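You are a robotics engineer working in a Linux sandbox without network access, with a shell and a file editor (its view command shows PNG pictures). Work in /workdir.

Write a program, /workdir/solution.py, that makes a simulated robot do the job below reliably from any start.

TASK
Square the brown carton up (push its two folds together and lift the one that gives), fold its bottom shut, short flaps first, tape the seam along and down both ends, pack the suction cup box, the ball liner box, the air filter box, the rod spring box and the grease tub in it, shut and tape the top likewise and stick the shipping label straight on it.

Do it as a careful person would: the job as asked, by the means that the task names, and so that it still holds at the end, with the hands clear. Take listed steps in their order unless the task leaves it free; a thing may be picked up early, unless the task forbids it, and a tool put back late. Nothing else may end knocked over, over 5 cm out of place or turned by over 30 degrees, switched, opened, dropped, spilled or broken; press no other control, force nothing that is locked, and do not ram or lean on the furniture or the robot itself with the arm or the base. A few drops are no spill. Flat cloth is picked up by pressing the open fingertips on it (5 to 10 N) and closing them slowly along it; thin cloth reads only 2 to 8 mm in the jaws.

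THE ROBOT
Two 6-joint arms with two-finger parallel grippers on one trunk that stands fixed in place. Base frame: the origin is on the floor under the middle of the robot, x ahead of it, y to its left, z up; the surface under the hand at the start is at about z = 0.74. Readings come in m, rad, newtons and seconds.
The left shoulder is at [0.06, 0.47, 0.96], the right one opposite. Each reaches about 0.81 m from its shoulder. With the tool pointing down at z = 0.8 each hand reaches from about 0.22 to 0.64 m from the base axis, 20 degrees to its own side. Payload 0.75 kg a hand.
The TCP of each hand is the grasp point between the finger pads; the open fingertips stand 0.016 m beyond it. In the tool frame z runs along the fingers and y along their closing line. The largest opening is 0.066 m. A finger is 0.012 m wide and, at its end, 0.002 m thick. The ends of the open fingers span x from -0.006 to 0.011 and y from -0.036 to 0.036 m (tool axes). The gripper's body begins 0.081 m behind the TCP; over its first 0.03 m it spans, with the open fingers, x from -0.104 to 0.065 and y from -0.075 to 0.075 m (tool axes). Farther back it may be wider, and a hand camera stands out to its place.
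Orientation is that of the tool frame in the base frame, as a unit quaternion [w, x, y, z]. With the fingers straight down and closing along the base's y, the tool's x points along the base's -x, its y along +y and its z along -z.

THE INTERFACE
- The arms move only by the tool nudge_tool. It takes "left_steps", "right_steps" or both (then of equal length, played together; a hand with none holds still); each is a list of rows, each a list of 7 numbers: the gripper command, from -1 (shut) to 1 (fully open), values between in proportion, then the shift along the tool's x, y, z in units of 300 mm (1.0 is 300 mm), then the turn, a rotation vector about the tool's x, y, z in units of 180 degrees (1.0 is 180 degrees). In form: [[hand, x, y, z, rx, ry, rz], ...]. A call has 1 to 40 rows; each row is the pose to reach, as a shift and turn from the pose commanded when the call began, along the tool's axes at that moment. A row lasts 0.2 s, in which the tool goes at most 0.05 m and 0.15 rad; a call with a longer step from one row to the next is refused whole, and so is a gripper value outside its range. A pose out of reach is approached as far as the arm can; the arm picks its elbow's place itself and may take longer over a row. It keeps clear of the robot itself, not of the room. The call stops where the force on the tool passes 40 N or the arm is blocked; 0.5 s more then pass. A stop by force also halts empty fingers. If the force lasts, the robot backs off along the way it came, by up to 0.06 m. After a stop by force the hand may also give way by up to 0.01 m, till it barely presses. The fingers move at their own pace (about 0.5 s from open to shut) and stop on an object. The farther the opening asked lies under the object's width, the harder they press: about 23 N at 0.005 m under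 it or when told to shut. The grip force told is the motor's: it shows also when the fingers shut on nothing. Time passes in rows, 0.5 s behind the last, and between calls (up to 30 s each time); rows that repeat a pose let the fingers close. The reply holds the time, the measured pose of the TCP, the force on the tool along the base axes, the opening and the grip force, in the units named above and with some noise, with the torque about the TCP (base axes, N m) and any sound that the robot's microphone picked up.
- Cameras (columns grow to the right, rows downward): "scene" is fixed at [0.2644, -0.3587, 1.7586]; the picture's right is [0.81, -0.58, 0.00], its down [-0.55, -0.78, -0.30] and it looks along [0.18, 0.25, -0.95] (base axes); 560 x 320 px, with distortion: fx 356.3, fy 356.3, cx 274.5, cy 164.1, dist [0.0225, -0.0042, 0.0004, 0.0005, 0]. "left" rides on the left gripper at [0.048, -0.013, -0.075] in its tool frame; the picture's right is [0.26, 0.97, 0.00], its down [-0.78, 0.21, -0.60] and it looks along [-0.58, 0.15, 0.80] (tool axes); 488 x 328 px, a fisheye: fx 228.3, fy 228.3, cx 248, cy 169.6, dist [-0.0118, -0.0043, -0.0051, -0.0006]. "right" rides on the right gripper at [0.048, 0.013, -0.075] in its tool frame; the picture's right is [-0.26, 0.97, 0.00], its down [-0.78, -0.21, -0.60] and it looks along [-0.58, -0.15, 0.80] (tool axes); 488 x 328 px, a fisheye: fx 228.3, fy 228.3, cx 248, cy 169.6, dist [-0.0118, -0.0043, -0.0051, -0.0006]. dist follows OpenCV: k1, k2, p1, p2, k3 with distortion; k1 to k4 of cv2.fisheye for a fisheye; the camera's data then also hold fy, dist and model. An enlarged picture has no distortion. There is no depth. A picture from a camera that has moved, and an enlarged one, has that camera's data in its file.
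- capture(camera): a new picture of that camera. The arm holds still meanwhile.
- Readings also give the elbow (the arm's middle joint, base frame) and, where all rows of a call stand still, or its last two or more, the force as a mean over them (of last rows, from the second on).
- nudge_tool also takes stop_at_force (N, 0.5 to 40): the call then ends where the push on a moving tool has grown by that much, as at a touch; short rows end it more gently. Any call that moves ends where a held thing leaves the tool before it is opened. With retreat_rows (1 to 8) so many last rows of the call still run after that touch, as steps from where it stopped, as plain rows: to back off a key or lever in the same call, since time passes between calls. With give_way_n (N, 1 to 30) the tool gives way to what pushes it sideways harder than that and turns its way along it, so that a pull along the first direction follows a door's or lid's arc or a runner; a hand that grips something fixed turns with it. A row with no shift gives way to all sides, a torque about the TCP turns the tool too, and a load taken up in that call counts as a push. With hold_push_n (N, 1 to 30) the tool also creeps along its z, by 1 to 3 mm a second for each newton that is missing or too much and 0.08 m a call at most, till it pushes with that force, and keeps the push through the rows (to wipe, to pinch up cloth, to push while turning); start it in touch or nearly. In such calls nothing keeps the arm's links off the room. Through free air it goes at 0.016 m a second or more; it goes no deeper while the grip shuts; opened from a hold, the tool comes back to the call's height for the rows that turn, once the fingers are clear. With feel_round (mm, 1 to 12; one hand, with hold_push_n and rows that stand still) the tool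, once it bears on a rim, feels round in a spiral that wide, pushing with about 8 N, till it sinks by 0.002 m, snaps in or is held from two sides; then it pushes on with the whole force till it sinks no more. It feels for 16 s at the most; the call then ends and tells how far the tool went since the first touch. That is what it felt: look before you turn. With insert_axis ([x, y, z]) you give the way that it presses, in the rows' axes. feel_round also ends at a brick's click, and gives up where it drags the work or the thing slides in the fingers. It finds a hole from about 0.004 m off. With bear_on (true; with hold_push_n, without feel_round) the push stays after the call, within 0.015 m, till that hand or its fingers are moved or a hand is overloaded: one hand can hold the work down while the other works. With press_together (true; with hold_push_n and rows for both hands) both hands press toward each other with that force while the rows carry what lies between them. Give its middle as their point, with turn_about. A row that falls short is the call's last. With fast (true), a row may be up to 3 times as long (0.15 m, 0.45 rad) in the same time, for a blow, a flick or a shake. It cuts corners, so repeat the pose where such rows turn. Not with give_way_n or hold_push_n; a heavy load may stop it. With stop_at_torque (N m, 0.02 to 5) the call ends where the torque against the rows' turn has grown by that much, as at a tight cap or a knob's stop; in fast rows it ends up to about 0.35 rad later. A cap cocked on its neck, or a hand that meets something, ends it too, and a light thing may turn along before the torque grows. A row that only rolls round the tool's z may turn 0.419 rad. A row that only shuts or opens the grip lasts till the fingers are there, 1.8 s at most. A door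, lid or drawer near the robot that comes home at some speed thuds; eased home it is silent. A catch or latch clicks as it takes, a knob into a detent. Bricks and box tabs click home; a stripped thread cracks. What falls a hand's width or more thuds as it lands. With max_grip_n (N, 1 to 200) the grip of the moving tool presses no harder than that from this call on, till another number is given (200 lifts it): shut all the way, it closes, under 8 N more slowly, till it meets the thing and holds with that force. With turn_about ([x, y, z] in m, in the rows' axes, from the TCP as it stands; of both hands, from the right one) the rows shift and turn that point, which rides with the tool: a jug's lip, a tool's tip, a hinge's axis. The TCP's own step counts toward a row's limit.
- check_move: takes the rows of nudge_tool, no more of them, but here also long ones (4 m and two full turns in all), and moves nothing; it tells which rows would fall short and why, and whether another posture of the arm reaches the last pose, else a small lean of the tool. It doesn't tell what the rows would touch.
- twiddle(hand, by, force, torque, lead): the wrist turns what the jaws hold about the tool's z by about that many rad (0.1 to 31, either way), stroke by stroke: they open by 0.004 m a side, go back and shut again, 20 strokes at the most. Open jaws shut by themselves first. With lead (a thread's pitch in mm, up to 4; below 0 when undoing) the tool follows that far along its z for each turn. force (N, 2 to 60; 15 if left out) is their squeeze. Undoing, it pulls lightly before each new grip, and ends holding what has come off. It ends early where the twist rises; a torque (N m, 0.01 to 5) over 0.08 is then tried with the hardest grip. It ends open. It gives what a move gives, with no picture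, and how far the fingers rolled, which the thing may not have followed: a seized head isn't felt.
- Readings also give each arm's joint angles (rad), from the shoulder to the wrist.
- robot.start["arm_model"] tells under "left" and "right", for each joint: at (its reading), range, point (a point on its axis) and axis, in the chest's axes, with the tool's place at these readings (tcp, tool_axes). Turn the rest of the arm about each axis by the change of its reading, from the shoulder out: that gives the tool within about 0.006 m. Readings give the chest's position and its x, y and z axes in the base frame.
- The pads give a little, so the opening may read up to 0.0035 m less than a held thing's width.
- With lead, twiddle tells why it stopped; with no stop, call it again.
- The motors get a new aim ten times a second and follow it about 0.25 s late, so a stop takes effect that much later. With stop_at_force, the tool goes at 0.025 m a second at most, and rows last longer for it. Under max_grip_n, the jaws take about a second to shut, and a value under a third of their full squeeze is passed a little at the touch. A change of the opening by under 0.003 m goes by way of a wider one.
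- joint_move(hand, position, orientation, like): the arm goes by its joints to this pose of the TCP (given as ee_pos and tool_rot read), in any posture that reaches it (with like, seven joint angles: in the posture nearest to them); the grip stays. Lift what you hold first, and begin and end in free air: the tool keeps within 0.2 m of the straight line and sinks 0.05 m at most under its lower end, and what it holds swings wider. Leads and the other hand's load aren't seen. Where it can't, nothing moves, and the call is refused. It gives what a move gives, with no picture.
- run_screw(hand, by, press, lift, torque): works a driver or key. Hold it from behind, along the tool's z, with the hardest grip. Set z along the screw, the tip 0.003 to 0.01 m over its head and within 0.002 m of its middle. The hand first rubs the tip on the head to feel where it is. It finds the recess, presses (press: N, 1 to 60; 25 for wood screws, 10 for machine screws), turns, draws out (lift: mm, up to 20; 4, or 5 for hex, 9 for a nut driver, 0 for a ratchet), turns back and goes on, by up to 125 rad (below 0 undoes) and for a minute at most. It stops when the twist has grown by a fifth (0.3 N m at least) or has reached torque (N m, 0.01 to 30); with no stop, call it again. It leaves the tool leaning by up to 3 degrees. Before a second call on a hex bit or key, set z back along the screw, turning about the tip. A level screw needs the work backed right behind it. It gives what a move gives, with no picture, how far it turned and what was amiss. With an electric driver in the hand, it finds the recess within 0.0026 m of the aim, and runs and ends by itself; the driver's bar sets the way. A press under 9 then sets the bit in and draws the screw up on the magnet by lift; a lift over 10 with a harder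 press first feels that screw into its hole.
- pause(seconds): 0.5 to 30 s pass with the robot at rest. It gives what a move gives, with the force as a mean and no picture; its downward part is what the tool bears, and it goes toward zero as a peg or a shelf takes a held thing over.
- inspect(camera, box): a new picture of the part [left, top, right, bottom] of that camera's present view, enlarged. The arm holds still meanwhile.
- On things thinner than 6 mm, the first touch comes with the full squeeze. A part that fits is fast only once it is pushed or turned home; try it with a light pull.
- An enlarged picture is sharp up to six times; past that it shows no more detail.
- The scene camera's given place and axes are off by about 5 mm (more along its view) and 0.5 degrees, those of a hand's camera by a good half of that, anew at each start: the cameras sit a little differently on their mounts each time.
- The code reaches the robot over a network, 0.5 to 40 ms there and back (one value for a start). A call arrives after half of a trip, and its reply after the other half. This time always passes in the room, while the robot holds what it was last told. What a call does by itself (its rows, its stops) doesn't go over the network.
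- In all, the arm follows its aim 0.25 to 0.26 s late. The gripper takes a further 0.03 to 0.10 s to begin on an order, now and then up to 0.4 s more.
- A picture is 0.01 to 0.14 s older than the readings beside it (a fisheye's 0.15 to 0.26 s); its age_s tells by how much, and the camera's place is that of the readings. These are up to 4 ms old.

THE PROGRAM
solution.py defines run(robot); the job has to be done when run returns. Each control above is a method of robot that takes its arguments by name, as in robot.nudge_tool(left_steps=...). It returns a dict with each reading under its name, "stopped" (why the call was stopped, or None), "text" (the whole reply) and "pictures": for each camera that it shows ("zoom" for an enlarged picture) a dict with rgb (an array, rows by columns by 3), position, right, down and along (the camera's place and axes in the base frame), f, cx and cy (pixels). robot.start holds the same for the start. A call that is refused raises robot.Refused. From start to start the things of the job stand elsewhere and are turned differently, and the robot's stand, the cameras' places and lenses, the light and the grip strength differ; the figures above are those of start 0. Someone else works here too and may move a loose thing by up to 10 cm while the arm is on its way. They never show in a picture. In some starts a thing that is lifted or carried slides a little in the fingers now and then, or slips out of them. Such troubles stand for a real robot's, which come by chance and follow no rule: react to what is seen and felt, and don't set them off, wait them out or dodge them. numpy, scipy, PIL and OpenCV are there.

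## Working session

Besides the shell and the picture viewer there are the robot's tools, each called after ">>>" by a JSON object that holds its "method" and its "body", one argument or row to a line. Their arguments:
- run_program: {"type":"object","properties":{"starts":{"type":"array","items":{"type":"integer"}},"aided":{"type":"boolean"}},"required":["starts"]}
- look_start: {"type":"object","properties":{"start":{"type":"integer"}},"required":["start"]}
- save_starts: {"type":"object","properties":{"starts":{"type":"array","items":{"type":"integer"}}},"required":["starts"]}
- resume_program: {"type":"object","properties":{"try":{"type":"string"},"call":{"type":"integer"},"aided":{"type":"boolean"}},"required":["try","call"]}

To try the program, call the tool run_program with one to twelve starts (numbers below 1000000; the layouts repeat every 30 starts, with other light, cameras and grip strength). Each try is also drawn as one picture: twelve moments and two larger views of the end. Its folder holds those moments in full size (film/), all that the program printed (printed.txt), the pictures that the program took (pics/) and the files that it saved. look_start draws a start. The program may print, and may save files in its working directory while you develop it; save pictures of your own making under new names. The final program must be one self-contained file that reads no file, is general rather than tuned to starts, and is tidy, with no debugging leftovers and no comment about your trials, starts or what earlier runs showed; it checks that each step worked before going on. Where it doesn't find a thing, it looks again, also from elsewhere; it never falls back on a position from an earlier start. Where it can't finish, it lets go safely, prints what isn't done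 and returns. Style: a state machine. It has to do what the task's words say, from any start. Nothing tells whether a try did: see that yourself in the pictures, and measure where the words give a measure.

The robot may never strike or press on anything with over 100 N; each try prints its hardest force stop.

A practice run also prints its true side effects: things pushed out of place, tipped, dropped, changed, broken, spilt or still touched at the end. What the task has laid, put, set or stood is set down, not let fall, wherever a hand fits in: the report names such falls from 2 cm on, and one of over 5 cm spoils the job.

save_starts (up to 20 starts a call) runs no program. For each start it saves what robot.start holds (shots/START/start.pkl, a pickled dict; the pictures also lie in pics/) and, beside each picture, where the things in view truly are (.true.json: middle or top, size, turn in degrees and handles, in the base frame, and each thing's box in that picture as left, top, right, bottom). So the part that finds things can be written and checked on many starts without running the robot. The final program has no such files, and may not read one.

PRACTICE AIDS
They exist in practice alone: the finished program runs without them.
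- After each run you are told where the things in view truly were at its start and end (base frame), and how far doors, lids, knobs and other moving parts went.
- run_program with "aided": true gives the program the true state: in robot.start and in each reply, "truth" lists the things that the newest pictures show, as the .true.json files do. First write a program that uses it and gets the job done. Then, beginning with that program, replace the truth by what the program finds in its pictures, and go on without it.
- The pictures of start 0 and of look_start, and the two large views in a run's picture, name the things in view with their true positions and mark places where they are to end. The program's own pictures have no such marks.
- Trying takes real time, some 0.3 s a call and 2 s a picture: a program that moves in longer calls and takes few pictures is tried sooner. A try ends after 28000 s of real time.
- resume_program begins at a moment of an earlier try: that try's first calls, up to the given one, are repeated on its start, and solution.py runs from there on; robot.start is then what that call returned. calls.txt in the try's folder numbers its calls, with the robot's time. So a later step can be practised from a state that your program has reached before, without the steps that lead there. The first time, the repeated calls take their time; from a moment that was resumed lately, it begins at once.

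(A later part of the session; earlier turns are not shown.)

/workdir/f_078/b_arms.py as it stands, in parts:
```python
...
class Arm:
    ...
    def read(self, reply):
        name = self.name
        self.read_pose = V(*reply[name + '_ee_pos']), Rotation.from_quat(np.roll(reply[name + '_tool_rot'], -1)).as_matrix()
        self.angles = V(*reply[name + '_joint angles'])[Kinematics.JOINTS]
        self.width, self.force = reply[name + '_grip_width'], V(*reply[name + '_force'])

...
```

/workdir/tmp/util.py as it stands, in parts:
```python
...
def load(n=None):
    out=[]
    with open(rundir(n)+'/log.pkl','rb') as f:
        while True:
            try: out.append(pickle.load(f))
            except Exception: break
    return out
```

```bash
cd /workdir && grep -n "^==\|^[a-z]" runs/078_start45/out.txt | cut -c1-100 | sed -n 1,80p; a=$(grep -n "fold_short" runs/078_start45/out.txt | head -1 | cut -d: -f1); sed -n "$a,+135p" runs/078_start45/out.txt | cut -c1-200
```

```text
1:== 0 survey t=0 cpu=0
8:== 7 show_fingers t=4 cpu=2
51:== 79 touch_table t=86 cpu=8
74:== 100 make_room t=116 cpu=10
78:== 103 slide_flat t=116 cpu=11
86:== 110 make_room t=130 cpu=11
92:== 115 slide_flat t=134 cpu=13
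93:== 115 square_up t=134 cpu=13
114:== 136 stand_up t=172 cpu=13
128:== 151 fold_short t=200 cpu=14
140:== 164 fold_left t=222 cpu=16
165:== 190 fold_right t=268 cpu=18
179:== 203 hold_flaps t=290 cpu=19
186:== 209 take_gun t=300 cpu=20
198:== 223 tape t=319 cpu=20
205:tape: the seam is out of reach
219:== 243 fold_left t=367 cpu=22
224:== 247 hold_flaps t=374 cpu=23
231:== 252 take_gun t=382 cpu=24
243:== 266 tape t=402 cpu=24
250:tape: the seam is out of reach
265:== 287 fold_left t=449 cpu=27
270:== 291 hold_flaps t=456 cpu=27
277:== 296 take_gun t=464 cpu=28
289:== 310 tape t=484 cpu=29
321:== 343 check_tape t=584 cpu=31
331:== 354 bring_round t=597 cpu=32
343:== 366 lay_on_side t=617 cpu=33
354:== 379 set_upright t=640 cpu=34
365:== 390 spread t=660 cpu=35
379:== 405 pack t=683 cpu=37
419:== 443 pack t=740 cpu=39
455:== 479 pack t=790 cpu=42
474:== 497 pack t=816 cpu=43
510:== 533 pack t=864 cpu=46
546:== 569 gather t=913 cpu=48
557:== 581 fold_short t=933 cpu=50
569:== 595 fold_left t=954 cpu=52
594:== 621 fold_right t=999 cpu=54
608:== 634 hold_flaps t=1022 cpu=55
615:== 640 take_gun t=1032 cpu=55
627:== 654 tape t=1051 cpu=56
634:tape: the seam is out of reach
648:== 674 fold_left t=1096 cpu=58
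653:== 678 hold_flaps t=1103 cpu=58
658:hold_flaps: the flaps do not lie shut
665:== 688 fold_left t=1120 cpu=59
670:== 692 hold_flaps t=1126 cpu=60
677:== 697 take_gun t=1135 cpu=60
689:== 711 tape t=1154 cpu=61
696:tape: the seam is out of reach
711:== 732 fold_left t=1200 cpu=62
716:== 737 hold_flaps t=1208 cpu=63
724:== 743 take_gun t=1220 cpu=64
736:== 757 tape t=1240 cpu=64
743:tape: the seam is out of reach
757:== 777 fold_left t=1285 cpu=66
762:== 781 hold_flaps t=1292 cpu=66
767:hold_flaps: the flaps do not lie shut
774:== 791 fold_left t=1308 cpu=67
779:== 795 hold_flaps t=1315 cpu=68
784:hold_flaps: the flaps do not lie shut
791:== 805 fold_left t=1332 cpu=69
796:== 810 hold_flaps t=1339 cpu=69
804:== 816 take_gun t=1353 cpu=70
816:== 830 tape t=1372 cpu=71
823:tape: the seam is out of reach
838:== 850 end t=1417 cpu=72
== 151 fold_short t=200 cpu=14
  152 SEE carton (406 -118) yaw 102 skew -1 flaps [0. 0. 0. 0.] ERR (3 -4) -1.4 true rb0 lb-0 rw89 lw89 rt0 lt-0 bb0 fb0 q 0.36 cpu 0.6
  153 s L (374 45 1026) lag(2 1 1) F(4 -3 -2) w66 
  155 s L (394 24 1027) lag(1 1 -1) F(-4 5 -2) w66 
  157 s R (449 -253 1027) lag(1 -1 -1) F(-1 0 -3) w0 
  158 m L (393 23 980) lag(-0 -0 1) F(-0 -1 2) w0 | R (449 -252 977) lag(1 0 -1) F(1 0 2) w0 
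  159 m L (413 -53 908) lag(6 1 11) F(2 -1 5) w0 | R (440 -179 904) lag(5 -3 6) F(1 -2 5) w0 >> C(404 -111 916)103 lb103 lw88 rb109
  160 m L (406 -44 886) lag(2 -6 15) F(5 -10 4) w0 | R (436 -185 875) lag(-1 7 4) F(1 2 5) w0 >> C(401 -110 916)103 lb126 rb138
  161 m L (405 -48 948) lag(-1 -2 -2) F(6 -8 -1) w0 | R (435 -181 947) lag(-0 2 -2) F(0 0 -3) w0 >> lb67 rb72
  162 m L (400 -27 1024) lag(-2 -3 -2) F(-0 -1 -3) w0 | R (440 -206 1025) lag(0 0 -1) F(1 0 -3) w0 
  163 s L (331 359 1035) lag(1 -1 2) F(3 -2 1) w0 >> TEAL(386 360 791)-90/0
  164 SEE carton (404 -115) yaw 102 skew -2 flaps [70. 70.  0.  0.] ERR (4 -5) -0.5 true rb72 bb0 fb0 rw88 bw92 lb67 lw88 q 0.49 cpu 1.4
== 164 fold_left t=222 cpu=16
  165 SEE carton (403 -115) yaw 103 skew -3 flaps [70. 70.  0.  0.] ERR (3 -5) -0.3 true rb72 bb0 fb0 rw88 bw92 lb67 lw88 q 0.48 cpu 0.6
  167 s R (323 -129 1042) lag(0 -0 0) F(-4 -6 -1) w0 
  168 m R (324 -128 969) lag(1 0 1) F(-0 -0 2) w50 
  169 m R (325 -129 968) lag(1 0 0) F(-0 0 5) w2 
  170 m R (335 -213 970) lag(0 1 -0) F(5 4 -0) w2 >> C(381 -143 917)146
  171 m R (335 -213 970) lag(0 1 0) F(3 4 1) w40 
  172 m R (335 -215 1048) lag(0 -1 1) F(1 1 -3) w40 
  173 s R (330 -460 1065) lag(-0 -0 2) F(3 1 3) w40 >> TEAL(385 362 750)-91/0
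  174 SEE carton (386 -149) yaw 146 skew -2 flaps [70. 70.  0.  0.] ERR (6 -5) 0.2 true fb-0 rb72 rw88 lb67 q 0.52 cpu 0.7
  175 s R (372 -125 1035) lag(-1 -1 0) F(-5 -3 -1) w40 >> TEAL(386 360 791)-90/0
  177 s L (298 9 1014) lag(1 0 -1) F(-0 6 -0) w0 
  178 m L (312 -1 988) lag(-1 1 -0) F(-3 4 1) w52 | R (373 -124 947) lag(0 -0 2) F(1 -0 1) w66 
  179 m L (358 -35 972) lag(-2 -1 0) F(-3 5 0) w52 | R (372 -122 898) lag(-1 2 3) F(0 -0 5) w66 >> C(384 -145 916)146 lb98 rb100
  180 m L (361 -34 974) lag(1 -1 2) F(-3 4 3) w2 
  181 m L (340 -66 956) lag(1 1 7) F(-2 8 4) w3 >> bb50
  182 m L (340 -67 956) lag(3 1 9) F(-1 7 4) w3 | R (382 -132 920) lag(-4 1 -6) F(-0 1 -7) w66 >> C(388 -145 918)148 lb85 rb93
  183 m R (418 -153 1000) lag(-1 2 -1) F(-3 -2 -2) w66 >> C(393 -145 923)150
  184 m L (336 -72 941) lag(3 1 8) F(-0 5 3) w3 | R (426 -143 1015) lag(-0 -1 1) F(-5 -4 -2) w0 >> C(389 -143 919)148 bb69 lb88 rb89
  185 m R (427 -142 953) lag(0 0 -1) F(3 2 2) w0 
  186 m R (428 -142 940) lag(1 0 7) F(-2 -3 8) w0 >> C(389 -142 916)148 bb74
  187 m L (335 -74 938) lag(1 -1 1) F(2 -6 -2) w12 
  188 m L (293 -50 938) lag(1 -0 -0) F(-0 -6 -3) w12 
  189 m R (429 -141 922) lag(2 1 10) F(2 2 12) w0 >> C(391 -139 916)148 bb90 lb90
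  190 m L (277 -31 972) lag(-1 -1 -1) F(0 -7 -3) w40 >> bt4
== 190 fold_right t=268 cpu=18
  191 SEE carton (396 -145) yaw 147 skew -3 flaps [90. 90. 90.  0.] ERR (5 -6) -1.5 true bb90 rb90 bw92 lb90 fb-1 lw88 bt4 ft-1 q 0.46 cpu 0.5
  192 s L (218 -123 993) lag(-0 1 1) F(1 7 0) w40 
  193 m L (217 -125 992) lag(-1 -0 1) F(1 6 -0) w51 
  194 m L (273 -160 973) lag(-1 1 1) F(-2 8 0) w51 
  195 m L (272 -161 973) lag(-1 -1 1) F(-2 6 -0) w2 
  196 m L (298 -123 940) lag(-2 -2 6) F(-1 0 5) w2 >> fb70
  197 m R (443 -127 975) lag(-1 -1 1) F(-6 -6 -2) w0 >> bb53
  198 m R (444 -127 975) lag(-0 -1 1) F(-5 -4 -1) w66 
  199 m R (422 -156 942) lag(0 5 10) F(6 6 5) w66 >> C(390 -142 916)147 bb64 fb72
  200 m L (297 -123 937) lag(-2 -2 -1) F(0 -4 -2) w12 >> bt2
  201 m L (262 -90 937) lag(1 0 -2) F(1 -5 -4) w12 
  202 m R (423 -155 924) lag(1 6 18) F(-1 2 18) w65 >> bb86 fb90
  203 m L (229 -64 1004) lag(1 1 0) F(2 -6 -2) w12 
== 203 hold_flaps t=290 cpu=19
  204 SEE carton (395 -147) yaw 147 skew -2 flaps [90. 90. 90. 90.] ERR (6 -4) 0.3 true bb86 rb90 fb90 bw92 lb90 rw88 lw88 bt1 q 0.50 cpu 0.6
  206 s L (300 -89 995) lag(-2 -1 1) F(-3 9 -2) w12 
  207 m L (336 -110 943) lag(-0 0 1) F(-5 9 -2) w66 
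  208 m L (336 -114 928) lag(-0 -4 26) F(-4 4 15) w66 >> C(388 -144 916)147 bb90
  WAY (0, 55)
  209 m R (366 -246 1024) lag(-0 2 0) F(4 4 2) w66 >> C(387 -146 916)147 ft4
== 209 take_gun t=300 cpu=20
  210 s R (201 -470 1066) lag(0 0 2) F(1 2 2) w66 
  211 SEE tape gun (479 -509 772) yaw 4.6 q 0.00 cpu 0.3
  213 s R (406 -540 854) lag(-0 1 0) F(0 0 3) w66 
  214 m R (406 -540 799) lag(-0 1 1) F(0 1 2) w55 
  215 HAND tape gun (6 -3)
  216 m R (407 -541 798) lag(-0 1 -0) F(0 0 2) w55 >> C(390 -148 922)147
  217 m R (410 -542 753) lag(-0 1 -1) F(0 0 3) w55 
  218 m R (407 -544 752) lag(-3 -0 -2) F(-2 1 1) w55 
  219 m R (407 -544 752) lag(-3 -0 -2) F(-0 -0 4) w22 
  221 m R (526 -536 908) lag(-5 -4 -4) F(-7 1 -4) w22 >> GUN(559 -501 923)20/3
  222 m R (529 -536 997) lag(-2 -4 -10) F(2 -0 -8) w22 >> GUN(560 -500 1012)20/6
== 223 tape t=319 cpu=20
  224 m R (517 -535 1070) lag(-1 -5 -8) F(3 -1 -4) w22 >> GUN(546 -498 1088)20/13
  226 m R (348 -311 995) lag(-0 -0 -0) F(2 4 -5) w22 >> GUN(342 -353 1000)-80/81
  227 m R (348 -311 995) lag(-0 -0 -0) F(2 3 -6) w22 
  SEAT Seat(droop=19.625, along=-0.19175, across=-0.00175) {'name': 'red tape gun', 'centre': [0.342, -0.353, 1.0], 'size': [0.307, 0.125, 0.058], 'yaw': -80.0, 'tilt': 81, 'foot_top_z': [0.889, 1.112
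  229 SEE carton (392 -151) yaw 147 skew -1 flaps [90. 90. 90. 90.] ERR (2 -2) -0.5 true lb90 fb89 lw88 bb90 bw92 rb90 lt-0 ft4 q 0.50 cpu 0.6
  WAY None
tape: the seam is out of reach
  230 m L (335 -117 928) lag(-1 -6 26) F(-3 4 14) w66 
  231 m L (319 -96 992) lag(2 1 -3) F(0 0 -3) w66 >> C(374 -132 916)147 bb53 fb53
  232 s L (331 359 1036) lag(1 -1 2) F(4 -2 2) w66 >> ft0
  233 m R (347 -310 1034) lag(-1 0 -1) F(1 0 -8) w22 >> GUN(342 -353 1040)-80/81
  ROLL 
  235 m R (390 -517 1270) lag(0 -4 -6) F(1 -0 -6) w22 >> GUN(414 -484 1298)16/33 TEAL(385 362 750)-91/0
  236 m R (512 -536 962) lag(-3 -2 -3) F(-7 2 -5) w22 >> GUN(550 -506 970)12/11
  237 m R (411 -544 754) lag(1 -1 0) F(-0 1 1) w22 >> GUN(451 -520 770)5/1
  238 m R (410 -544 753) lag(-0 -1 -0) F(1 1 3) w50 
  239 m R (409 -547 874) lag(-1 -3 0) F(0 0 -4) w50 
  240 m R (409 -547 875) lag(-1 -4 1) F(0 -0 -3) w62 
  241 m R (401 -548 973) lag(-2 -3 0) F(2 -1 -3) w62 
  243 s R (330 -461 1064) lag(-1 -1 0) F(-0 0 -3) w62 
== 243 fold_left t=367 cpu=22
  244 SEE carton (380 -136) yaw 147 skew -3 flaps [90. 90. 53. 53.] ERR (6 -4) -0.4 true fb53 rb89 rw88 bb53 q 0.49 cpu 0.5
  245 s R (404 -153 1024) lag(-0 -1 0) F(-6 -5 -2) w62 >> TEAL(386 360 791)-90/0
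  246 m R (406 -153 984) lag(1 0 0) F(0 0 1) w66 
  247 m R (408 -149 924) lag(3 3 18) F(1 2 19) w65 >> bb87 fb90
== 247 hold_flaps t=374 cpu=23
  248 SEE carton (381 -136) yaw 147 skew -2 flaps [90. 90. 90. 90.] ERR (6 -5) 0.1 true rb90 bb87 fb90 bw92 rw88 lb90 lw88 rt0 q 0.51 cpu 0.6
  249 s L (286 -76 994) lag(-2 0 0) F(-3 7 -2) w66 
  250 m L (321 -97 944) lag(-1 1 2) F(-3 8 -1) w66 
  251 m L (322 -102 928) lag(-1 -4 26) F(-4 4 17) w66 >> bb90
  WAY (0, 55)
  252 m R (352 -234 1023) lag(-0 2 -1) F(5 4 2) w66 >> C(373 -135 916)147 ft3
== 252 take_gun t=382 cpu=24
  253 s R (200 -469 1065) lag(-0 1 2) F(1 2 3) w66 
  254 SEE tape gun (482 -510 772) yaw 5.0 q 0.00 cpu 0.3
  256 s R (410 -541 853) lag(0 1 -0) F(-3 2 0) w66 
  257 m R (410 -541 799) lag(-0 1 0) F(1 0 2) w55 
  258 HAND tape gun (5 -3)
  259 m R (409 -543 798) lag(-1 -1 -1) F(-0 -1 2) w55 
  260 m R (414 -544 753) lag(0 -0 -1) F(0 1 3) w55 
  261 m R (411 -544 751) lag(-2 0 -3) F(1 0 -1) w55 
  262 m R (411 -543 751) lag(-2 1 -3) F(2 -0 0) w22 
  264 m R (529 -534 908) lag(-5 -2 -4) F(-6 2 -4) w22 >> GUN(562 -499 917)21/12
  265 m R (531 -533 1000) lag(-3 -1 -8) F(3 -1 -6) w22 >> GUN(562 -496 1013)21/7
== 266 tape t=402 cpu=24
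  267 m R (520 -531 1072) lag(-1 -1 -6) F(2 -0 -6) w22 >> GUN(549 -494 1089)21/11
  269 m R (347 -311 991) lag(-1 -1 -3) F(3 4 -6) w22 >> GUN(342 -354 997)-77/81
  270 m R (347 -312 991) lag(-1 -1 -3) F(3 4 -7) w22 
  SEAT Seat(droop=22.5, along=-0.192, across=-0.00275) {'name': 'red tape gun', 'centre': [0.342, -0.354, 0.997], 'size': [0.307, 0.125, 0.058], 'yaw': -77.0, 'tilt': 81, 'foot_top_z': [0.885, 1.11], 
  272 SEE carton (377 -140) yaw 147 skew -1 flaps [90. 90. 90. 90.] ERR (4 -4) -0.1 true lb90 fb89 lw88 bb90 bw92 rb90 lt-0 q 0.51 cpu 0.6
  WAY None
tape: the seam is out of reach
  273 m L (321 -105 929) lag(-1 -7 26) F(-4 3 16) w66 
  274 m L (304 -84 992) lag(1 1 -2) F(1 -1 -4) w66 >> C(359 -120 916)146 bb53 fb53
  275 s L (331 359 1035) lag(1 -1 1) F(4 -2 2) w66 >> ft0
  276 m R (346 -310 1029) lag(-2 0 -6) F(0 0 -8) w22 >> GUN(343 -353 1035)-76/80
  ROLL 
  277 m R (340 -323 1067) lag(-2 0 -6) F(0 -0 -7) w22 >> GUN(337 -366 1067)-74/86 TEAL(387 355 771)-89/0
  279 m R (460 -524 1177) lag(-0 -0 -9) F(-4 1 -8) w22 >> GUN(489 -491 1199)14/17 TEAL(385 362 750)-91/0
  280 m R (516 -532 960) lag(-3 2 -5) F(-6 1 -5) w22 >> GUN(553 -501 966)14/15
  281 m R (415 -543 755) lag(1 1 1) F(2 1 1) w22 >> GUN(454 -518 771)6/1
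  282 m R (413 -543 753) lag(-0 1 -0) F(0 1 2) w50 
  283 m R (413 -545 874) lag(-1 -1 1) F(1 1 -4) w50 
  284 m R (413 -544 875) lag(-1 -0 2) F(1 1 -3) w62 
  285 m R (406 -544 973) lag(-0 0 -0) F(0 -0 -3) w62 
```

```bash
cd /workdir && cat > tmp/m2.py <<'E'
import sys,glob,re
sys.path.insert(0,'/workdir/tmp')
from util import load
for d in sorted(glob.glob('/workdir/runs/07[238]_start*')):
    t=open(d+'/out.txt').read()
    seats=re.findall(r'droop=([-\d.]+), along=([-\d.]+)',t)
    if not seats: continue
    L=load(d); fs=[]
    for i,(n,k,r) in enumerate(L):
        if k.get('max_grip_n')==23: fs.append((round(L[i-1][2]['right_grasp_force'],1),round(r['right_grasp_force'],1),round(L[i+1][2]['right_grasp_force'],1)))
    print(d[-12:],[(round(float(a)),round(1000*float(b))) for a,b in seats],fs[:2])
E
python3 tmp/m2.py; grep -n "Seat\b" -B1 -A22 f/c_things.py | sed -n 1,60p; grep -n "def taping" -B2 -A60 f/e_moves.py
```

```text
s/072_start0 [(51, -196), (52, -198), (51, -198)] [(22.8, 23.1, 22.8), (22.9, 23.3, 23.2)]
s/072_start1 [(50, -196), (54, -197)] [(33.2, 20.5, 19.6), (32.7, 19.9, 19.7)]
/072_start11 [(50, -198), (51, -194)] [(20.6, 20.0, 21.2), (20.9, 21.4, 20.9)]
/072_start16 [(54, -194), (51, -199)] [(31.9, 20.2, 22.1), (33.0, 20.5, 19.2)]
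/072_start19 [(54, -194), (54, -196)] [(25.6, 25.8, 25.7), (26.7, 25.7, 26.2)]
/072_start20 [(48, -204), (53, -202)] [(31.1, 19.0, 18.2), (30.6, 18.8, 18.8)]
/072_start23 [(52, -196), (52, -204)] [(32.9, 20.1, 20.4), (32.7, 20.2, 20.2)]
s/072_start5 [(53, -197)] [(33.0, 20.3, 19.9)]
s/072_start6 [(53, -197)] [(32.4, 19.7, 19.4)]
s/072_start7 [(54, -195)] [(33.5, 20.2, 19.9)]
s/072_start8 [(52, -195)] [(23.0, 23.3, 23.2)]
/073_start21 [(54, -202), (52, -195)] [(33.1, 19.9, 20.0), (33.7, 20.5, 20.2)]
/073_start22 [(54, -195), (54, -194), (52, -193)] [(31.9, 20.0, 20.1), (32.0, 19.2, 19.6)]
/073_start25 [(54, -198)] [(33.2, 19.9, 20.2)]
/073_start26 [(54, -200), (47, -207), (47, -207)] [(25.5, 26.1, 25.5), (25.7, 25.8, 22.5)]
/073_start28 [(54, -198), (54, -198)] [(33.1, 19.7, 19.6), (33.0, 20.3, 19.8)]
/073_start29 [(49, -196), (52, -194)] [(32.8, 20.7, 20.4), (33.2, 20.1, 20.1)]
/073_start39 [(54, -198), (54, -196)] [(26.3, 25.9, 26.3), (26.2, 25.6, 25.5)]
/073_start47 [(49, -200), (50, -196), (49, -194)] [(27.7, 28.6, 27.3), (27.5, 28.4, 28.4)]
/078_start35 [(62, -211), (63, -210)] [(32.9, 20.1, 20.3), (32.7, 19.9, 19.5)]
/078_start36 [(51, -197), (54, -198)] [(27.3, 27.1, 27.1), (26.7, 26.3, 27.0)]
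/078_start38 [(53, -188), (50, -198)] [(32.6, 20.3, 19.9), (33.3, 20.5, 19.8)]
/078_start45 [(20, -192), (22, -192), (45, -196), (14, -188), (31, -190), (22, -194), (15, -190)] [(26.9, 26.9, 27.2), (27.1, 27.6, 27.2)]
/078_start48 [(52, -192), (52, -198), (54, -198)] [(33.8, 19.8, 19.7), (33.1, 20.2, 19.8)]
/078_start55 [(55, -196), (61, -214)] [(20.2, 19.7, 20.2), (20.1, 19.8, 19.4)]
/078_start57 [(54, -194), (54, -194)] [(32.8, 20.1, 20.5), (33.4, 19.9, 19.9)]
/078_start70 [(54, -199), (54, -200)] [(33.3, 20.3, 18.8), (33.3, 19.9, 20.3)]
/078_start73 [(53, -194), (54, -194)] [(24.2, 24.5, 23.9), (23.8, 24.5, 23.9)]
/078_start77 [(54, -196), (50, -198)] [(23.7, 23.8, 24.4), (24.4, 24.2, 23.9)]
300-
301-
302:def taping(carton, seat, tilt):
303-    """The roller's way: up the far end, with the gun at this tilt, and onto the top; along the rest of it, down the near end and off."""
304-    def roller(speed, *places):
305-        return stroke(speed, 1, right=[(*seat.tool(*gun_upright(carton.at(along, 0, CARD / 2 + up), t, lean)), 0, push * way)
306-                                       for along, up, lean, push, way in places])
307-
308-    t, wall, top = carton.along, OUTSIDE + ROLLER_RADIUS, ROLLER_RADIUS - 0.008
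309-    steep, low = (82, -0.054) if carton.crease == Carton.ON_FLAPS else (72, -0.042)
310-    return ([roller(0.1, (-0.153, 0.05, 14, 0, t), (-0.153, 0.015, 14, 0, t), (-0.15, low, tilt, 0, t)),
311-             roller(0.03, (0.002 - wall, low, tilt, 0, t), (0.01 - wall, low, tilt, 8, t)),
312-             roller(0.012, (0.01 - wall, -0.03, tilt + 1, 8, t), (0.01 - wall, -0.002, tilt + 6, 8, t)),
313-             roller(0.02, (0.006 - wall, 0.012, tilt + 8, 1, t), (0.006 - OUTSIDE, 0.018, 14, 0, t), (0.01 - OUTSIDE, top, 14, 6, -UP)),
314-             roller(0.02, (-0.04, top, 16, 6, -UP))],
315-            [roller(0.025, (0.04, top, 28, 6, -UP), (0.095, top, 38, 6, -UP), (OUTSIDE + 0.001, top, 43, 5, -UP)),
316-             roller(0.04, (OUTSIDE + 0.012, top, 50, 0, t), (OUTSIDE + 0.04, 0.004, 66, 0, t), (OUTSIDE + 0.038, -0.005, steep, 0, t)),
317-             roller(0.03, (wall - 0.018, -0.005, steep, 2, -t)), roller(0.012, (wall - 0.018, low - 0.002, steep, 2, -t)),
318-             roller(0.05, (wall + 0.008, low, steep, 0, t), (OUTSIDE + 0.035, 0, 70, 0, t), (OUTSIDE + 0.04, 0.06, 55, 0, t)),
319-             roller(0.1, (0, 0.12, 25, 0, t))])
320-
321-
322-def eyeing(hand, point, toward, height):
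323-    """A hand's camera looks down at a point from one side."""
324-    return [stroke(0.1, 2, **{hand: tip_at(point + (unit(toward) * 0.9 + UP) * height, leaning(toward, 22, toward), OPEN)})]
325-
326-
327-def spreading(carton, stretch):
328-    """Both long flaps are bent right out, to let the hand into the carton; the left hand leans more by stretch."""
329-    def both(angle, reach=0.055, gap=0.0):
330-        t, m, lean = carton.along, carton.across, np.interp(-angle, (0, 90), (25, 20))
331-        return [tip_at(carton.on_flap(side, angle, reach, -0.005 - gap) + t * 0.06, R, 0)
332-                for side, R in (('left', leaning(m + 1.2 * t, lean + stretch, t)), ('right', leaning(-m, lean, -m)))]
333-
334-    start = min(carton.left, carton.right, 0)
335-    return [together(0.08, [both(start, 0.125, 0.01), both(start, 0.1, 0.022), both(start, gap=0.022)]),
336-            together(0.045, [both(angle) for angle in np.linspace(start, -110, 8)]), home(together(0.045, [both(-122), both(-135)], 2)),
337-            together(0.05, [both(angle) for angle in (-110, -85, -60, -40)]),
338-            together(0.1, [[raised(key, 0.08) for key in both(-40)]])]
339-
340-
341-def gathering(carton):
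342-    """Both long flaps are pushed back past upright."""
343-    def both(angle, reach=None):
344-        t, m = carton.along, carton.across
345-        reach = reach or np.interp(angle, (-80, -50, 0), (0.08, 0.065, 0.055))
346-        return [tip_at(carton.on_flap('left', angle, reach, 0.004) + t * 0.085,
347-                       leaning(0.35 * m + t, np.interp(angle, (-50, 30), (66, 55)), t), 0),
348-                tip_at(carton.on_flap('right', angle, reach, 0.004) + t * 0.065,
349-                       leaning(-m, np.interp(angle, (-60, 0), (28, 22)), -m), OPEN)]
350-
351-    return [together(0.08, [[raised(key, 0.1) for key in both(-85, 0.105)], both(-85, 0.105)]),
352-            together(0.045, [both(angle) for angle in range(-80, 26, 15)], 2), together(0.05, [both(0), both(-30)]),
353-            together(0.1, [[raised(key, 0.08) for key in both(-45, 0.07)]])]
354-
355-
356-Grasp = namedtuple('Grasp', 'turn lean roll')
357-
358-
359-def good_key(box, grasp):
360-    """The hand round the upper part of a good, closing across its width."""
361-    R = box.axes @ rotz(grasp.turn) @ rot(AHEAD, grasp.roll) @ rot(LEFT, grasp.lean) @ np.diag([-1., 1., -1.])
362-    return box.centre + UP * (box.half[2] - 0.002 - 0.008 * (1 - cosd(grasp.lean))), R
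```

```bash
cd /workdir && grep -n "Seat" f/*.py; grep -n "class Seat" -A22 f/*.py | cut -d- -f3- | head -40; grep -n "def gun_arc" -A16 f/e_moves.py; grep -n "def gun_upright" -A10 f/*.py; grep -n "def limit_grip" -A8 f/b_arms.py; grep -n "def grip" -A12 f/b_arms.py; for s in 45 36 70; do grep -B9 -A1 SEAT runs/078_start$s/out.txt | head -10 | cut -c1-130; done
```

```text
f/e_moves.py:263:class Seat(namedtuple('Seat', 'droop along across')):
f/e_moves.py:275:PICKED, DROOPED = Seat(10, -0.1875, -0.0035), Seat(48, -0.195, -0.004)
f/e_moves.py:281:        p, R = Seat(*x).gun(*tool)
f/e_moves.py:286:    return Seat(*best.tolist()) if score(best) > 0.6 else None
f/e_moves.py:263:class Seat(namedtuple('Seat', 'droop along across')):
    """How the gun sits in the right hand: it swings about the pads till its handle bears on the hand."""

    def tool(self, p, R):
        """The tool's pose for a pose of the gun."""
        return p + R @ V(self.along, 0.035, self.across), R @ frame(V(sind(self.droop), 0, -cosd(self.droop)), AHEAD)

    def gun(self, p, R):
        offset, turn = self.tool(np.zeros(3), np.eye(3))
        return p - R @ turn.T @ offset, R @ turn.T


PICKED, DROOPED = Seat(10, -0.1875, -0.0035), Seat(48, -0.195, -0.004)


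def fit_seat(picture, tool):
    """The gun's seat in a hand that has this pose, or None."""
    def score(x):
        p, R = Seat(*x).gun(*tool)
        return picture.support(*roll_lines(p, R, picture.eye), 1.5).mean() + gun_match(picture, p, R, GUN_LOOKS[2:])

    starts = itertools.product(range(12, 67, 2), (-0.203, -0.195, -0.187, -0.179), (-0.009, -0.003, 0.003))
    best = climb(score, max(starts, key=score), V(0.5, 0.001, 0.001))
289:def gun_arc(gun, angle, turn, draw=0.0):
290-    """The hand on the handle, when the gun is tipped up on its head by an angle; one that lies far off is drawn back meanwhile."""
291-    p, R = PICKED.tool(*gun)
292-    head = (gun[0] + gun[1] @ V(0.0105, 0.034, 0)) * FLAT + UP * (TABLE + 0.003)
293-    return head + rot(gun[1][:, 1], angle) @ (p - head) - gun[1][:, 0] * draw * min(1, angle / 40), rotz(turn) @ R
294-
295-
296-def gun_upright(point, travel, lean):
297-    """The pose of the gun with its roller on a point and its handle leaning the way that it travels."""
298-    u, v = -travel * sind(lean) - UP * cosd(lean), -travel * cosd(lean) + UP * sind(lean)
299-    return point, np.column_stack([u, v, cross(u, v)])
300-
301-
302-def taping(carton, seat, tilt):
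303-    """The roller's way: up the far end, with the gun at this tilt, and onto the top; along the rest of it, down the near end and off."""
304-    def roller(speed, *places):
305-        return stroke(speed, 1, right=[(*seat.tool(*gun_upright(carton.at(along, 0, CARD / 2 + up), t, lean)), 0, push * way)
f/e_moves.py:296:def gun_upright(point, travel, lean):
f/e_moves.py-297-    """The pose of the gun with its roller on a point and its handle leaning the way that it travels."""
f/e_moves.py-298-    u, v = -travel * sind(lean) - UP * cosd(lean), -travel * cosd(lean) + UP * sind(lean)
f/e_moves.py-299-    return point, np.column_stack([u, v, cross(u, v)])
f/e_moves.py-300-
f/e_moves.py-301-
f/e_moves.py-302-def taping(carton, seat, tilt):
f/e_moves.py-303-    """The roller's way: up the far end, with the gun at this tilt, and onto the top; along the rest of it, down the near end and off."""
f/e_moves.py-304-    def roller(speed, *places):
f/e_moves.py-305-        return stroke(speed, 1, right=[(*seat.tool(*gun_upright(carton.at(along, 0, CARD / 2 + up), t, lean)), 0, push * way)
f/e_moves.py-306-                                       for along, up, lean, push, way in places])
259:    def limit_grip(self, hand, force):
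260-        arm = self[hand]
261-        self.call([hand], 'nudge_tool', max_grip_n=force, **{hand + '_steps': arm.rows([(arm.told, arm.opening, arm.aim)] * 3)})
262-
263-    def settle(self, *hands):
264-        """Take out what the hands lag in free air."""
265-        for arm in map(self.__getitem__, hands):
266-            arm.trim = arm.trim + arm.aim - arm.angles - arm.offsets
267-        self.move(**{hand: self[hand].goal for hand in hands}, hold=1)
256:    def grip(self, hand, opening, rows=4):
257-        self.move(**{hand: (*self[hand].goal, opening)}, hold=rows - 1)
258-
259-    def limit_grip(self, hand, force):
260-        arm = self[hand]
261-        self.call([hand], 'nudge_tool', max_grip_n=force, **{hand + '_steps': arm.rows([(arm.told, arm.opening, arm.aim)] * 3)})
262-
263-    def settle(self, *hands):
264-        """Take out what the hands lag in free air."""
265-        for arm in map(self.__getitem__, hands):
266-            arm.trim = arm.trim + arm.aim - arm.angles - arm.offsets
267-        self.move(**{hand: self[hand].goal for hand in hands}, hold=1)
268-
  217 m R (410 -542 753) lag(-0 1 -1) F(0 0 3) w55 
  218 m R (407 -544 752) lag(-3 -0 -2) F(-2 1 1) w55 
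  219 m R (407 -544 752) lag(-3 -0 -2) F(-0 -0 4) w22 
  221 m R (526 -536 908) lag(-5 -4 -4) F(-7 1 -4) w22 >> GUN(559 -501 923)20/3
  222 m R (529 -536 997) lag(-2 -4 -10) F(2 -0 -8) w22 >> GUN(560 -500 1012)20/6
== 223 tape t=319 cpu=20
  224 m R (517 -535 1070) lag(-1 -5 -8) F(3 -1 -4) w22 >> GUN(546 -498 1088)20/13
  226 m R (348 -311 995) lag(-0 -0 -0) F(2 4 -5) w22 >> GUN(342 -353 1000)-80/81
  227 m R (348 -311 995) lag(-0 -0 -0) F(2 3 -6) w22 
  SEAT Seat(droop=19.625, along=-0.19175, across=-0.00175) {'name': 'red tape gun', 'centre': [0.342, -0.353, 1.0], 'size': [0.307
  244 m R (450 -504 753) lag(-1 1 -1) F(0 1 2) w55 
  245 m R (449 -505 752) lag(-2 1 -1) F(-2 0 2) w55 
  246 m R (449 -505 752) lag(-2 0 -2) F(-2 2 3) w22 
  248 m R (569 -488 906) lag(-2 -2 -6) F(-7 1 -4) w22 >> GUN(594 -458 896)24/38
  249 m R (570 -487 1003) lag(1 -1 -11) F(1 -1 -6) w22 >> GUN(597 -457 997)21/30
== 250 tape t=351 cpu=22
  252 m R (345 -319 1030) lag(-0 -1 -3) F(1 5 -6) w22 >> GUN(356 -361 1029)-47/97
  253 m R (347 -312 989) lag(-1 -1 -6) F(-0 -3 -4) w22 >> GUN(359 -353 993)-51/89
  254 m R (347 -311 988) lag(-1 -1 -7) F(1 -2 -3) w22 
  SEAT Seat(droop=51.0, along=-0.197, across=-0.00775) {'name': 'red tape gun', 'centre': [0.359, -0.353, 0.992], 'size': [0.307, 
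  224 m R (525 -476 753) lag(1 -1 -1) F(1 1 2) w55 
  225 m R (523 -476 752) lag(-0 -0 -2) F(3 -0 0) w55 
  226 m R (523 -476 752) lag(-1 -1 -2) F(2 0 2) w22 
  228 m R (639 -461 907) lag(-4 -4 -6) F(-12 -0 -6) w22 >> GUN(659 -434 891)22/43
  229 m R (639 -460 1018) lag(-2 -3 -10) F(11 -0 -2) w22 >> GUN(661 -432 1009)19/33
== 230 tape t=331 cpu=19
  232 m R (343 -321 1029) lag(-2 -3 -4) F(3 5 -5) w22 >> GUN(354 -363 1027)-44/99
  233 m R (345 -310 989) lag(-3 -0 -6) F(-1 1 -1) w22 >> GUN(357 -353 991)-46/91
  234 m R (345 -310 989) lag(-3 -0 -6) F(-1 2 -2) w22 
  SEAT Seat(droop=54.5, along=-0.19925, across=-0.008499999999999999) {'name': 'red tape gun', 'centre': [0.357, -0.353, 0.991], '
```

```bash
cd /workdir && a=$(grep -n "hold_flaps" runs/078_start55/out.txt | tail -1 | cut -d: -f1); sed -n "$a,\$p" runs/078_start55/out.txt | cut -c1-190
```

```text
== 652 hold_flaps t=1014 cpu=62
  653 SEE carton (436 -134) yaw 148 skew -1 flaps [90. 90. 90. 90.] ERR (3 -1) 0.3 true ft78 rt90 bt84 lt89 rw88 bw92 fb90 bb90 q 0.56 cpu 0.5
  655 s L (342 -76 919) lag(-1 -0 1) F(-2 8 1) w12 
  656 m L (375 -98 869) lag(-1 -1 3) F(-4 9 1) w66 
  657 m L (379 -103 847) lag(2 -5 21) F(-3 2 15) w66 >> bt89 ft90
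  WAY (0, 55)
  658 m R (409 -233 947) lag(0 2 -1) F(5 4 -0) w66 
== 658 take_gun t=1024 cpu=63
  659 SEE tape gun (517 -510 772) yaw 10.9 q 0.00 cpu 0.2
  660 s R (449 -550 853) lag(-0 0 -0) F(6 -1 -1) w66 
  661 m R (448 -550 798) lag(-1 -0 -1) F(2 1 3) w55 
  662 HAND tape gun (-26 -8)
take_gun: the tape gun has been moved
  663 m R (448 -549 797) lag(-1 1 -2) F(1 0 2) w66 
  664 m R (442 -551 898) lag(-0 0 0) F(1 -0 -3) w66 
  666 s R (330 -461 1064) lag(-0 -1 0) F(0 -0 -2) w66 
== 666 take_gun t=1034 cpu=63
  668 s R (60 -160 1032) lag(-0 0 -2) F(0 -4 -1) w66 
  669 SEE tape gun (517 -510 772) yaw 11.0 q 0.00 cpu 0.3
  671 s R (449 -550 854) lag(0 -0 0) F(-0 -1 2) w66 
  672 m R (449 -550 798) lag(-0 -1 -1) F(0 1 3) w55 
  673 HAND tape gun (-24 -8)
  674 m R (449 -550 798) lag(-0 -1 -1) F(0 -0 2) w55 
  675 m R (432 -555 754) lag(-0 -0 0) F(1 0 2) w55 
  676 m R (434 -554 753) lag(1 1 -1) F(0 0 1) w55 
  677 m R (434 -554 752) lag(1 0 -1) F(0 0 2) w22 
  679 m R (550 -530 907) lag(-2 0 -5) F(-7 0 -4) w22 >> GUN(575 -497 878)27/52
  680 m R (552 -530 1001) lag(0 0 -10) F(2 0 -7) w22 >> GUN(582 -498 977)21/44
== 681 tape t=1055 cpu=64
  683 m R (347 -311 1057) lag(-1 -0 -7) F(3 4 -4) w22 >> GUN(382 -351 1059)-36/95
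  684 m R (347 -311 1058) lag(-1 -0 -7) F(1 3 -5) w22 
  SEAT Seat(droop=61.25, along=-0.21375000000000002, across=-0.0045000000000000005) {'name': 'red tape gun', 'centre': [0.382, -0.352, 1.06], 'size': [0.307, 0.125, 0.058], 'yaw': -35.0, 'ti
  686 SEE carton (435 -136) yaw 148 skew 1 flaps [90. 90. 90. 90.] ERR (1 -1) -0.2 true lt90 lw88 ft90 bt89 lb90 bw92 fb90 q 0.51 cpu 0.5
  WAY (0, 55)
  687 m R (534 -212 1173) lag(1 2 -9) F(-7 -4 -9) w22 >> GUN(554 -233 1138)-9/97
  688 m R (557 -199 1093) lag(-1 3 -6) F(-7 -5 -8) w22 >> GUN(571 -221 1055)-28/91
  689 m R (559 -200 1094) lag(1 1 -5) F(-2 -1 -5) w22 
  690 m R (598 -229 1005) lag(2 -3 1) F(-9 -3 -7) w22 >> GUN(605 -244 963)28/91
  691 m R (567 -198 999) lag(-5 13 -5) F(14 2 -3) w23 rip >> C(435 -135 748)148 GUN(580 -216 958)-21/91
  692 m R (537 -172 1046) lag(-17 27 -1) F(8 4 -2) w22 rip rip >> GUN(550 -189 1004)-10/92
  693 m R (520 -180 1046) lag(0 -2 -7) F(7 4 1) w22 >> GUN(538 -202 1008)-27/91
  694 m R (458 -139 1046) lag(2 -1 -7) F(6 5 2) w22 >> GUN(477 -162 1008)-27/91
  695 m L (397 30 905) lag(-0 -1 -1) F(2 -6 -1) w66 
  697 s L (460 -94 929) lag(-1 -0 1) F(-7 6 0) w66 
  698 m L (461 -94 872) lag(-0 -1 4) F(1 -1 2) w0 
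  699 m L (466 -99 849) lag(4 -4 25) F(-3 3 12) w0 
  701 m R (244 -5 1014) lag(-2 0 -7) F(1 -7 -5) w22 snap rip rip >> GUN(277 -38 993)-30/91
  702 m R (156 53 936) lag(-1 2 -1) F(2 -6 -2) w22 snap >> GUN(196 16 942)-30/91
  703 m R (190 29 936) lag(-4 2 -2) F(-5 10 -5) w22 rip >> GUN(229 -7 941)-30/91
  704 m R (194 29 899) lag(-0 2 0) F(-2 -1 -2) w22 >> GUN(234 -6 901)-30/91
  705 m R (183 35 1046) lag(-2 3 -4) F(-1 3 -7) w22 >> GUN(220 0 1033)-29/91
  706 m R (396 -97 1161) lag(-0 2 -2) F(-4 -7 -9) w22 snap >> GUN(417 -125 1125)-26/92
  707 m L (460 -94 918) lag(-1 -0 -5) F(0 0 -4) w0 
  ROLL rrrsrrsrs
  708 m R (376 -127 1233) lag(-1 2 -2) F(2 4 -2) w22 >> GUN(400 -150 1196)-6/100
  710 m R (537 -536 965) lag(0 -2 0) F(-1 0 -2) w22 >> GUN(568 -507 933)18/51
  711 m R (438 -555 758) lag(4 -0 4) F(0 0 2) w22 >> GUN(494 -526 771)12/2
  712 m R (438 -555 758) lag(4 0 4) F(1 -0 2) w50 
  713 m R (437 -555 876) lag(4 0 3) F(0 0 -4) w50 
== 713 check_tape t=1151 cpu=66
  714 SEE carton (437 -137) yaw 148 skew 0 flaps [90. 90. 90. 90.] ERR (3 -2) -0.1 true ft90 lt90 bt89 rt90 lw88 fb90 rw88 q 0.51 cpu 0.5
  715 s L (331 359 1035) lag(0 -1 1) F(5 -1 2) w0 
  TAPE [ 1  0  1  1  1 13  1]
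  717 s L (306 -28 907) lag(-2 0 1) F(-2 6 0) w0 
  718 m L (306 -30 907) lag(-1 -1 1) F(-1 4 0) w66 
  TAPE [31  1]
  722 s R (550 -253 907) lag(-0 -1 1) F(-8 -3 -0) w50 
  723 m R (550 -253 907) lag(0 -0 1) F(-7 -2 0) w66 
  TAPE [43 40]
check_tape: tape is missing along the seam of the top
  725 m L (307 -30 907) lag(-1 -2 1) F(-1 3 1) w66 
  726 m L (300 -16 1001) lag(0 0 -2) F(-0 0 -4) w66 
  727 s L (331 358 1035) lag(1 -2 1) F(4 -2 1) w66 
  728 m R (550 -252 907) lag(0 1 1) F(-5 -1 -1) w66 
  729 m R (552 -267 1004) lag(-1 0 1) F(-10 -1 -3) w66 >> TEAL(437 355 771)-89/0
  731 s R (330 -459 1065) lag(-0 1 2) F(3 -0 3) w66 >> TEAL(435 362 750)-91/0
== 731 fold_left t=1175 cpu=67
  732 SEE carton (437 -137) yaw 148 skew 1 flaps [90. 90. 53. 53.] ERR (3 -2) 0.1 true bt89 bw92 rt90 lt90 q 0.37 cpu 0.4
  733 s R (462 -153 949) lag(-1 -0 1) F(-8 -5 -2) w66 
  734 m R (463 -152 909) lag(1 1 1) F(1 -1 3) w66 
  735 m R (463 -152 837) lag(0 1 7) F(-1 -2 8) w66 
fold_left: the flaps do not lie shut
  736 m R (463 -152 837) lag(0 1 7) F(-2 -2 9) w66 
  737 m R (461 -153 929) lag(-1 1 -1) F(1 0 -3) w66 
  738 s R (331 -460 1065) lag(0 0 1) F(3 0 3) w66 
== 738 fold_left t=1187 cpu=68
  739 SEE carton (437 -137) yaw 148 skew 1 flaps [90. 90. 53. 53.] ERR (3 -2) 0.0 true bt89 bw92 rt90 lt90 q 0.36 cpu 0.5
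  740 s R (461 -153 949) lag(-1 -0 1) F(-7 -5 -1) w66 
  741 m R (462 -153 910) lag(-1 -1 3) F(-0 0 1) w66 
  742 m R (463 -152 837) lag(0 1 7) F(1 0 12) w66 
fold_left: the flaps do not lie shut
  743 m R (463 -152 837) lag(0 1 7) F(1 2 12) w66 
  744 m R (462 -153 928) lag(-1 -0 -2) F(1 1 -2) w66 
  745 s R (331 -460 1065) lag(1 0 1) F(3 1 2) w66 
== 745 fold_left t=1199 cpu=69
  746 SEE carton (437 -137) yaw 148 skew 1 flaps [90. 90. 53. 53.] ERR (2 -2) -0.1 true bt89 bw92 rt90 lt90 q 0.36 cpu 0.5
  747 s R (461 -153 950) lag(-2 -1 2) F(-5 -5 -2) w66 
  748 m R (464 -152 910) lag(1 1 2) F(-0 0 2) w66 
  749 m R (463 -152 837) lag(1 1 7) F(-3 -3 7) w66 
fold_left: the flaps do not lie shut
  750 m R (463 -152 837) lag(1 1 7) F(-4 -3 8) w66 
  751 m R (461 -153 928) lag(-1 -0 -2) F(1 1 -2) w66 
  752 s R (331 -460 1065) lag(1 -0 1) F(4 1 3) w66 
== 752 fold_left t=1211 cpu=69
  753 SEE carton (438 -137) yaw 148 skew 1 flaps [90. 90. 53. 53.] ERR (3 -2) -0.2 true bt89 bw92 rt90 lt90 q 0.36 cpu 0.5
  754 s R (463 -153 949) lag(-0 0 1) F(-6 -6 -2) w66 
  755 m R (464 -152 911) lag(1 1 3) F(1 0 1) w66 
  756 m R (464 -152 837) lag(0 1 7) F(0 -0 9) w66 
fold_left: the flaps do not lie shut
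  757 m R (464 -152 837) lag(0 1 7) F(1 1 10) w66 
  758 m R (462 -153 928) lag(-1 0 -2) F(0 0 -2) w66 
  759 s R (331 -460 1065) lag(1 -0 2) F(3 1 2) w66 
Not done: the job stopped at "fold_left", at the carton's top with 5 goods packed.
== 759 end t=1224 cpu=70
TRUE (array([ 0.435, -0.135,  0.748]), 148.0, 'bt89 bw92 rt90 lt90')
```

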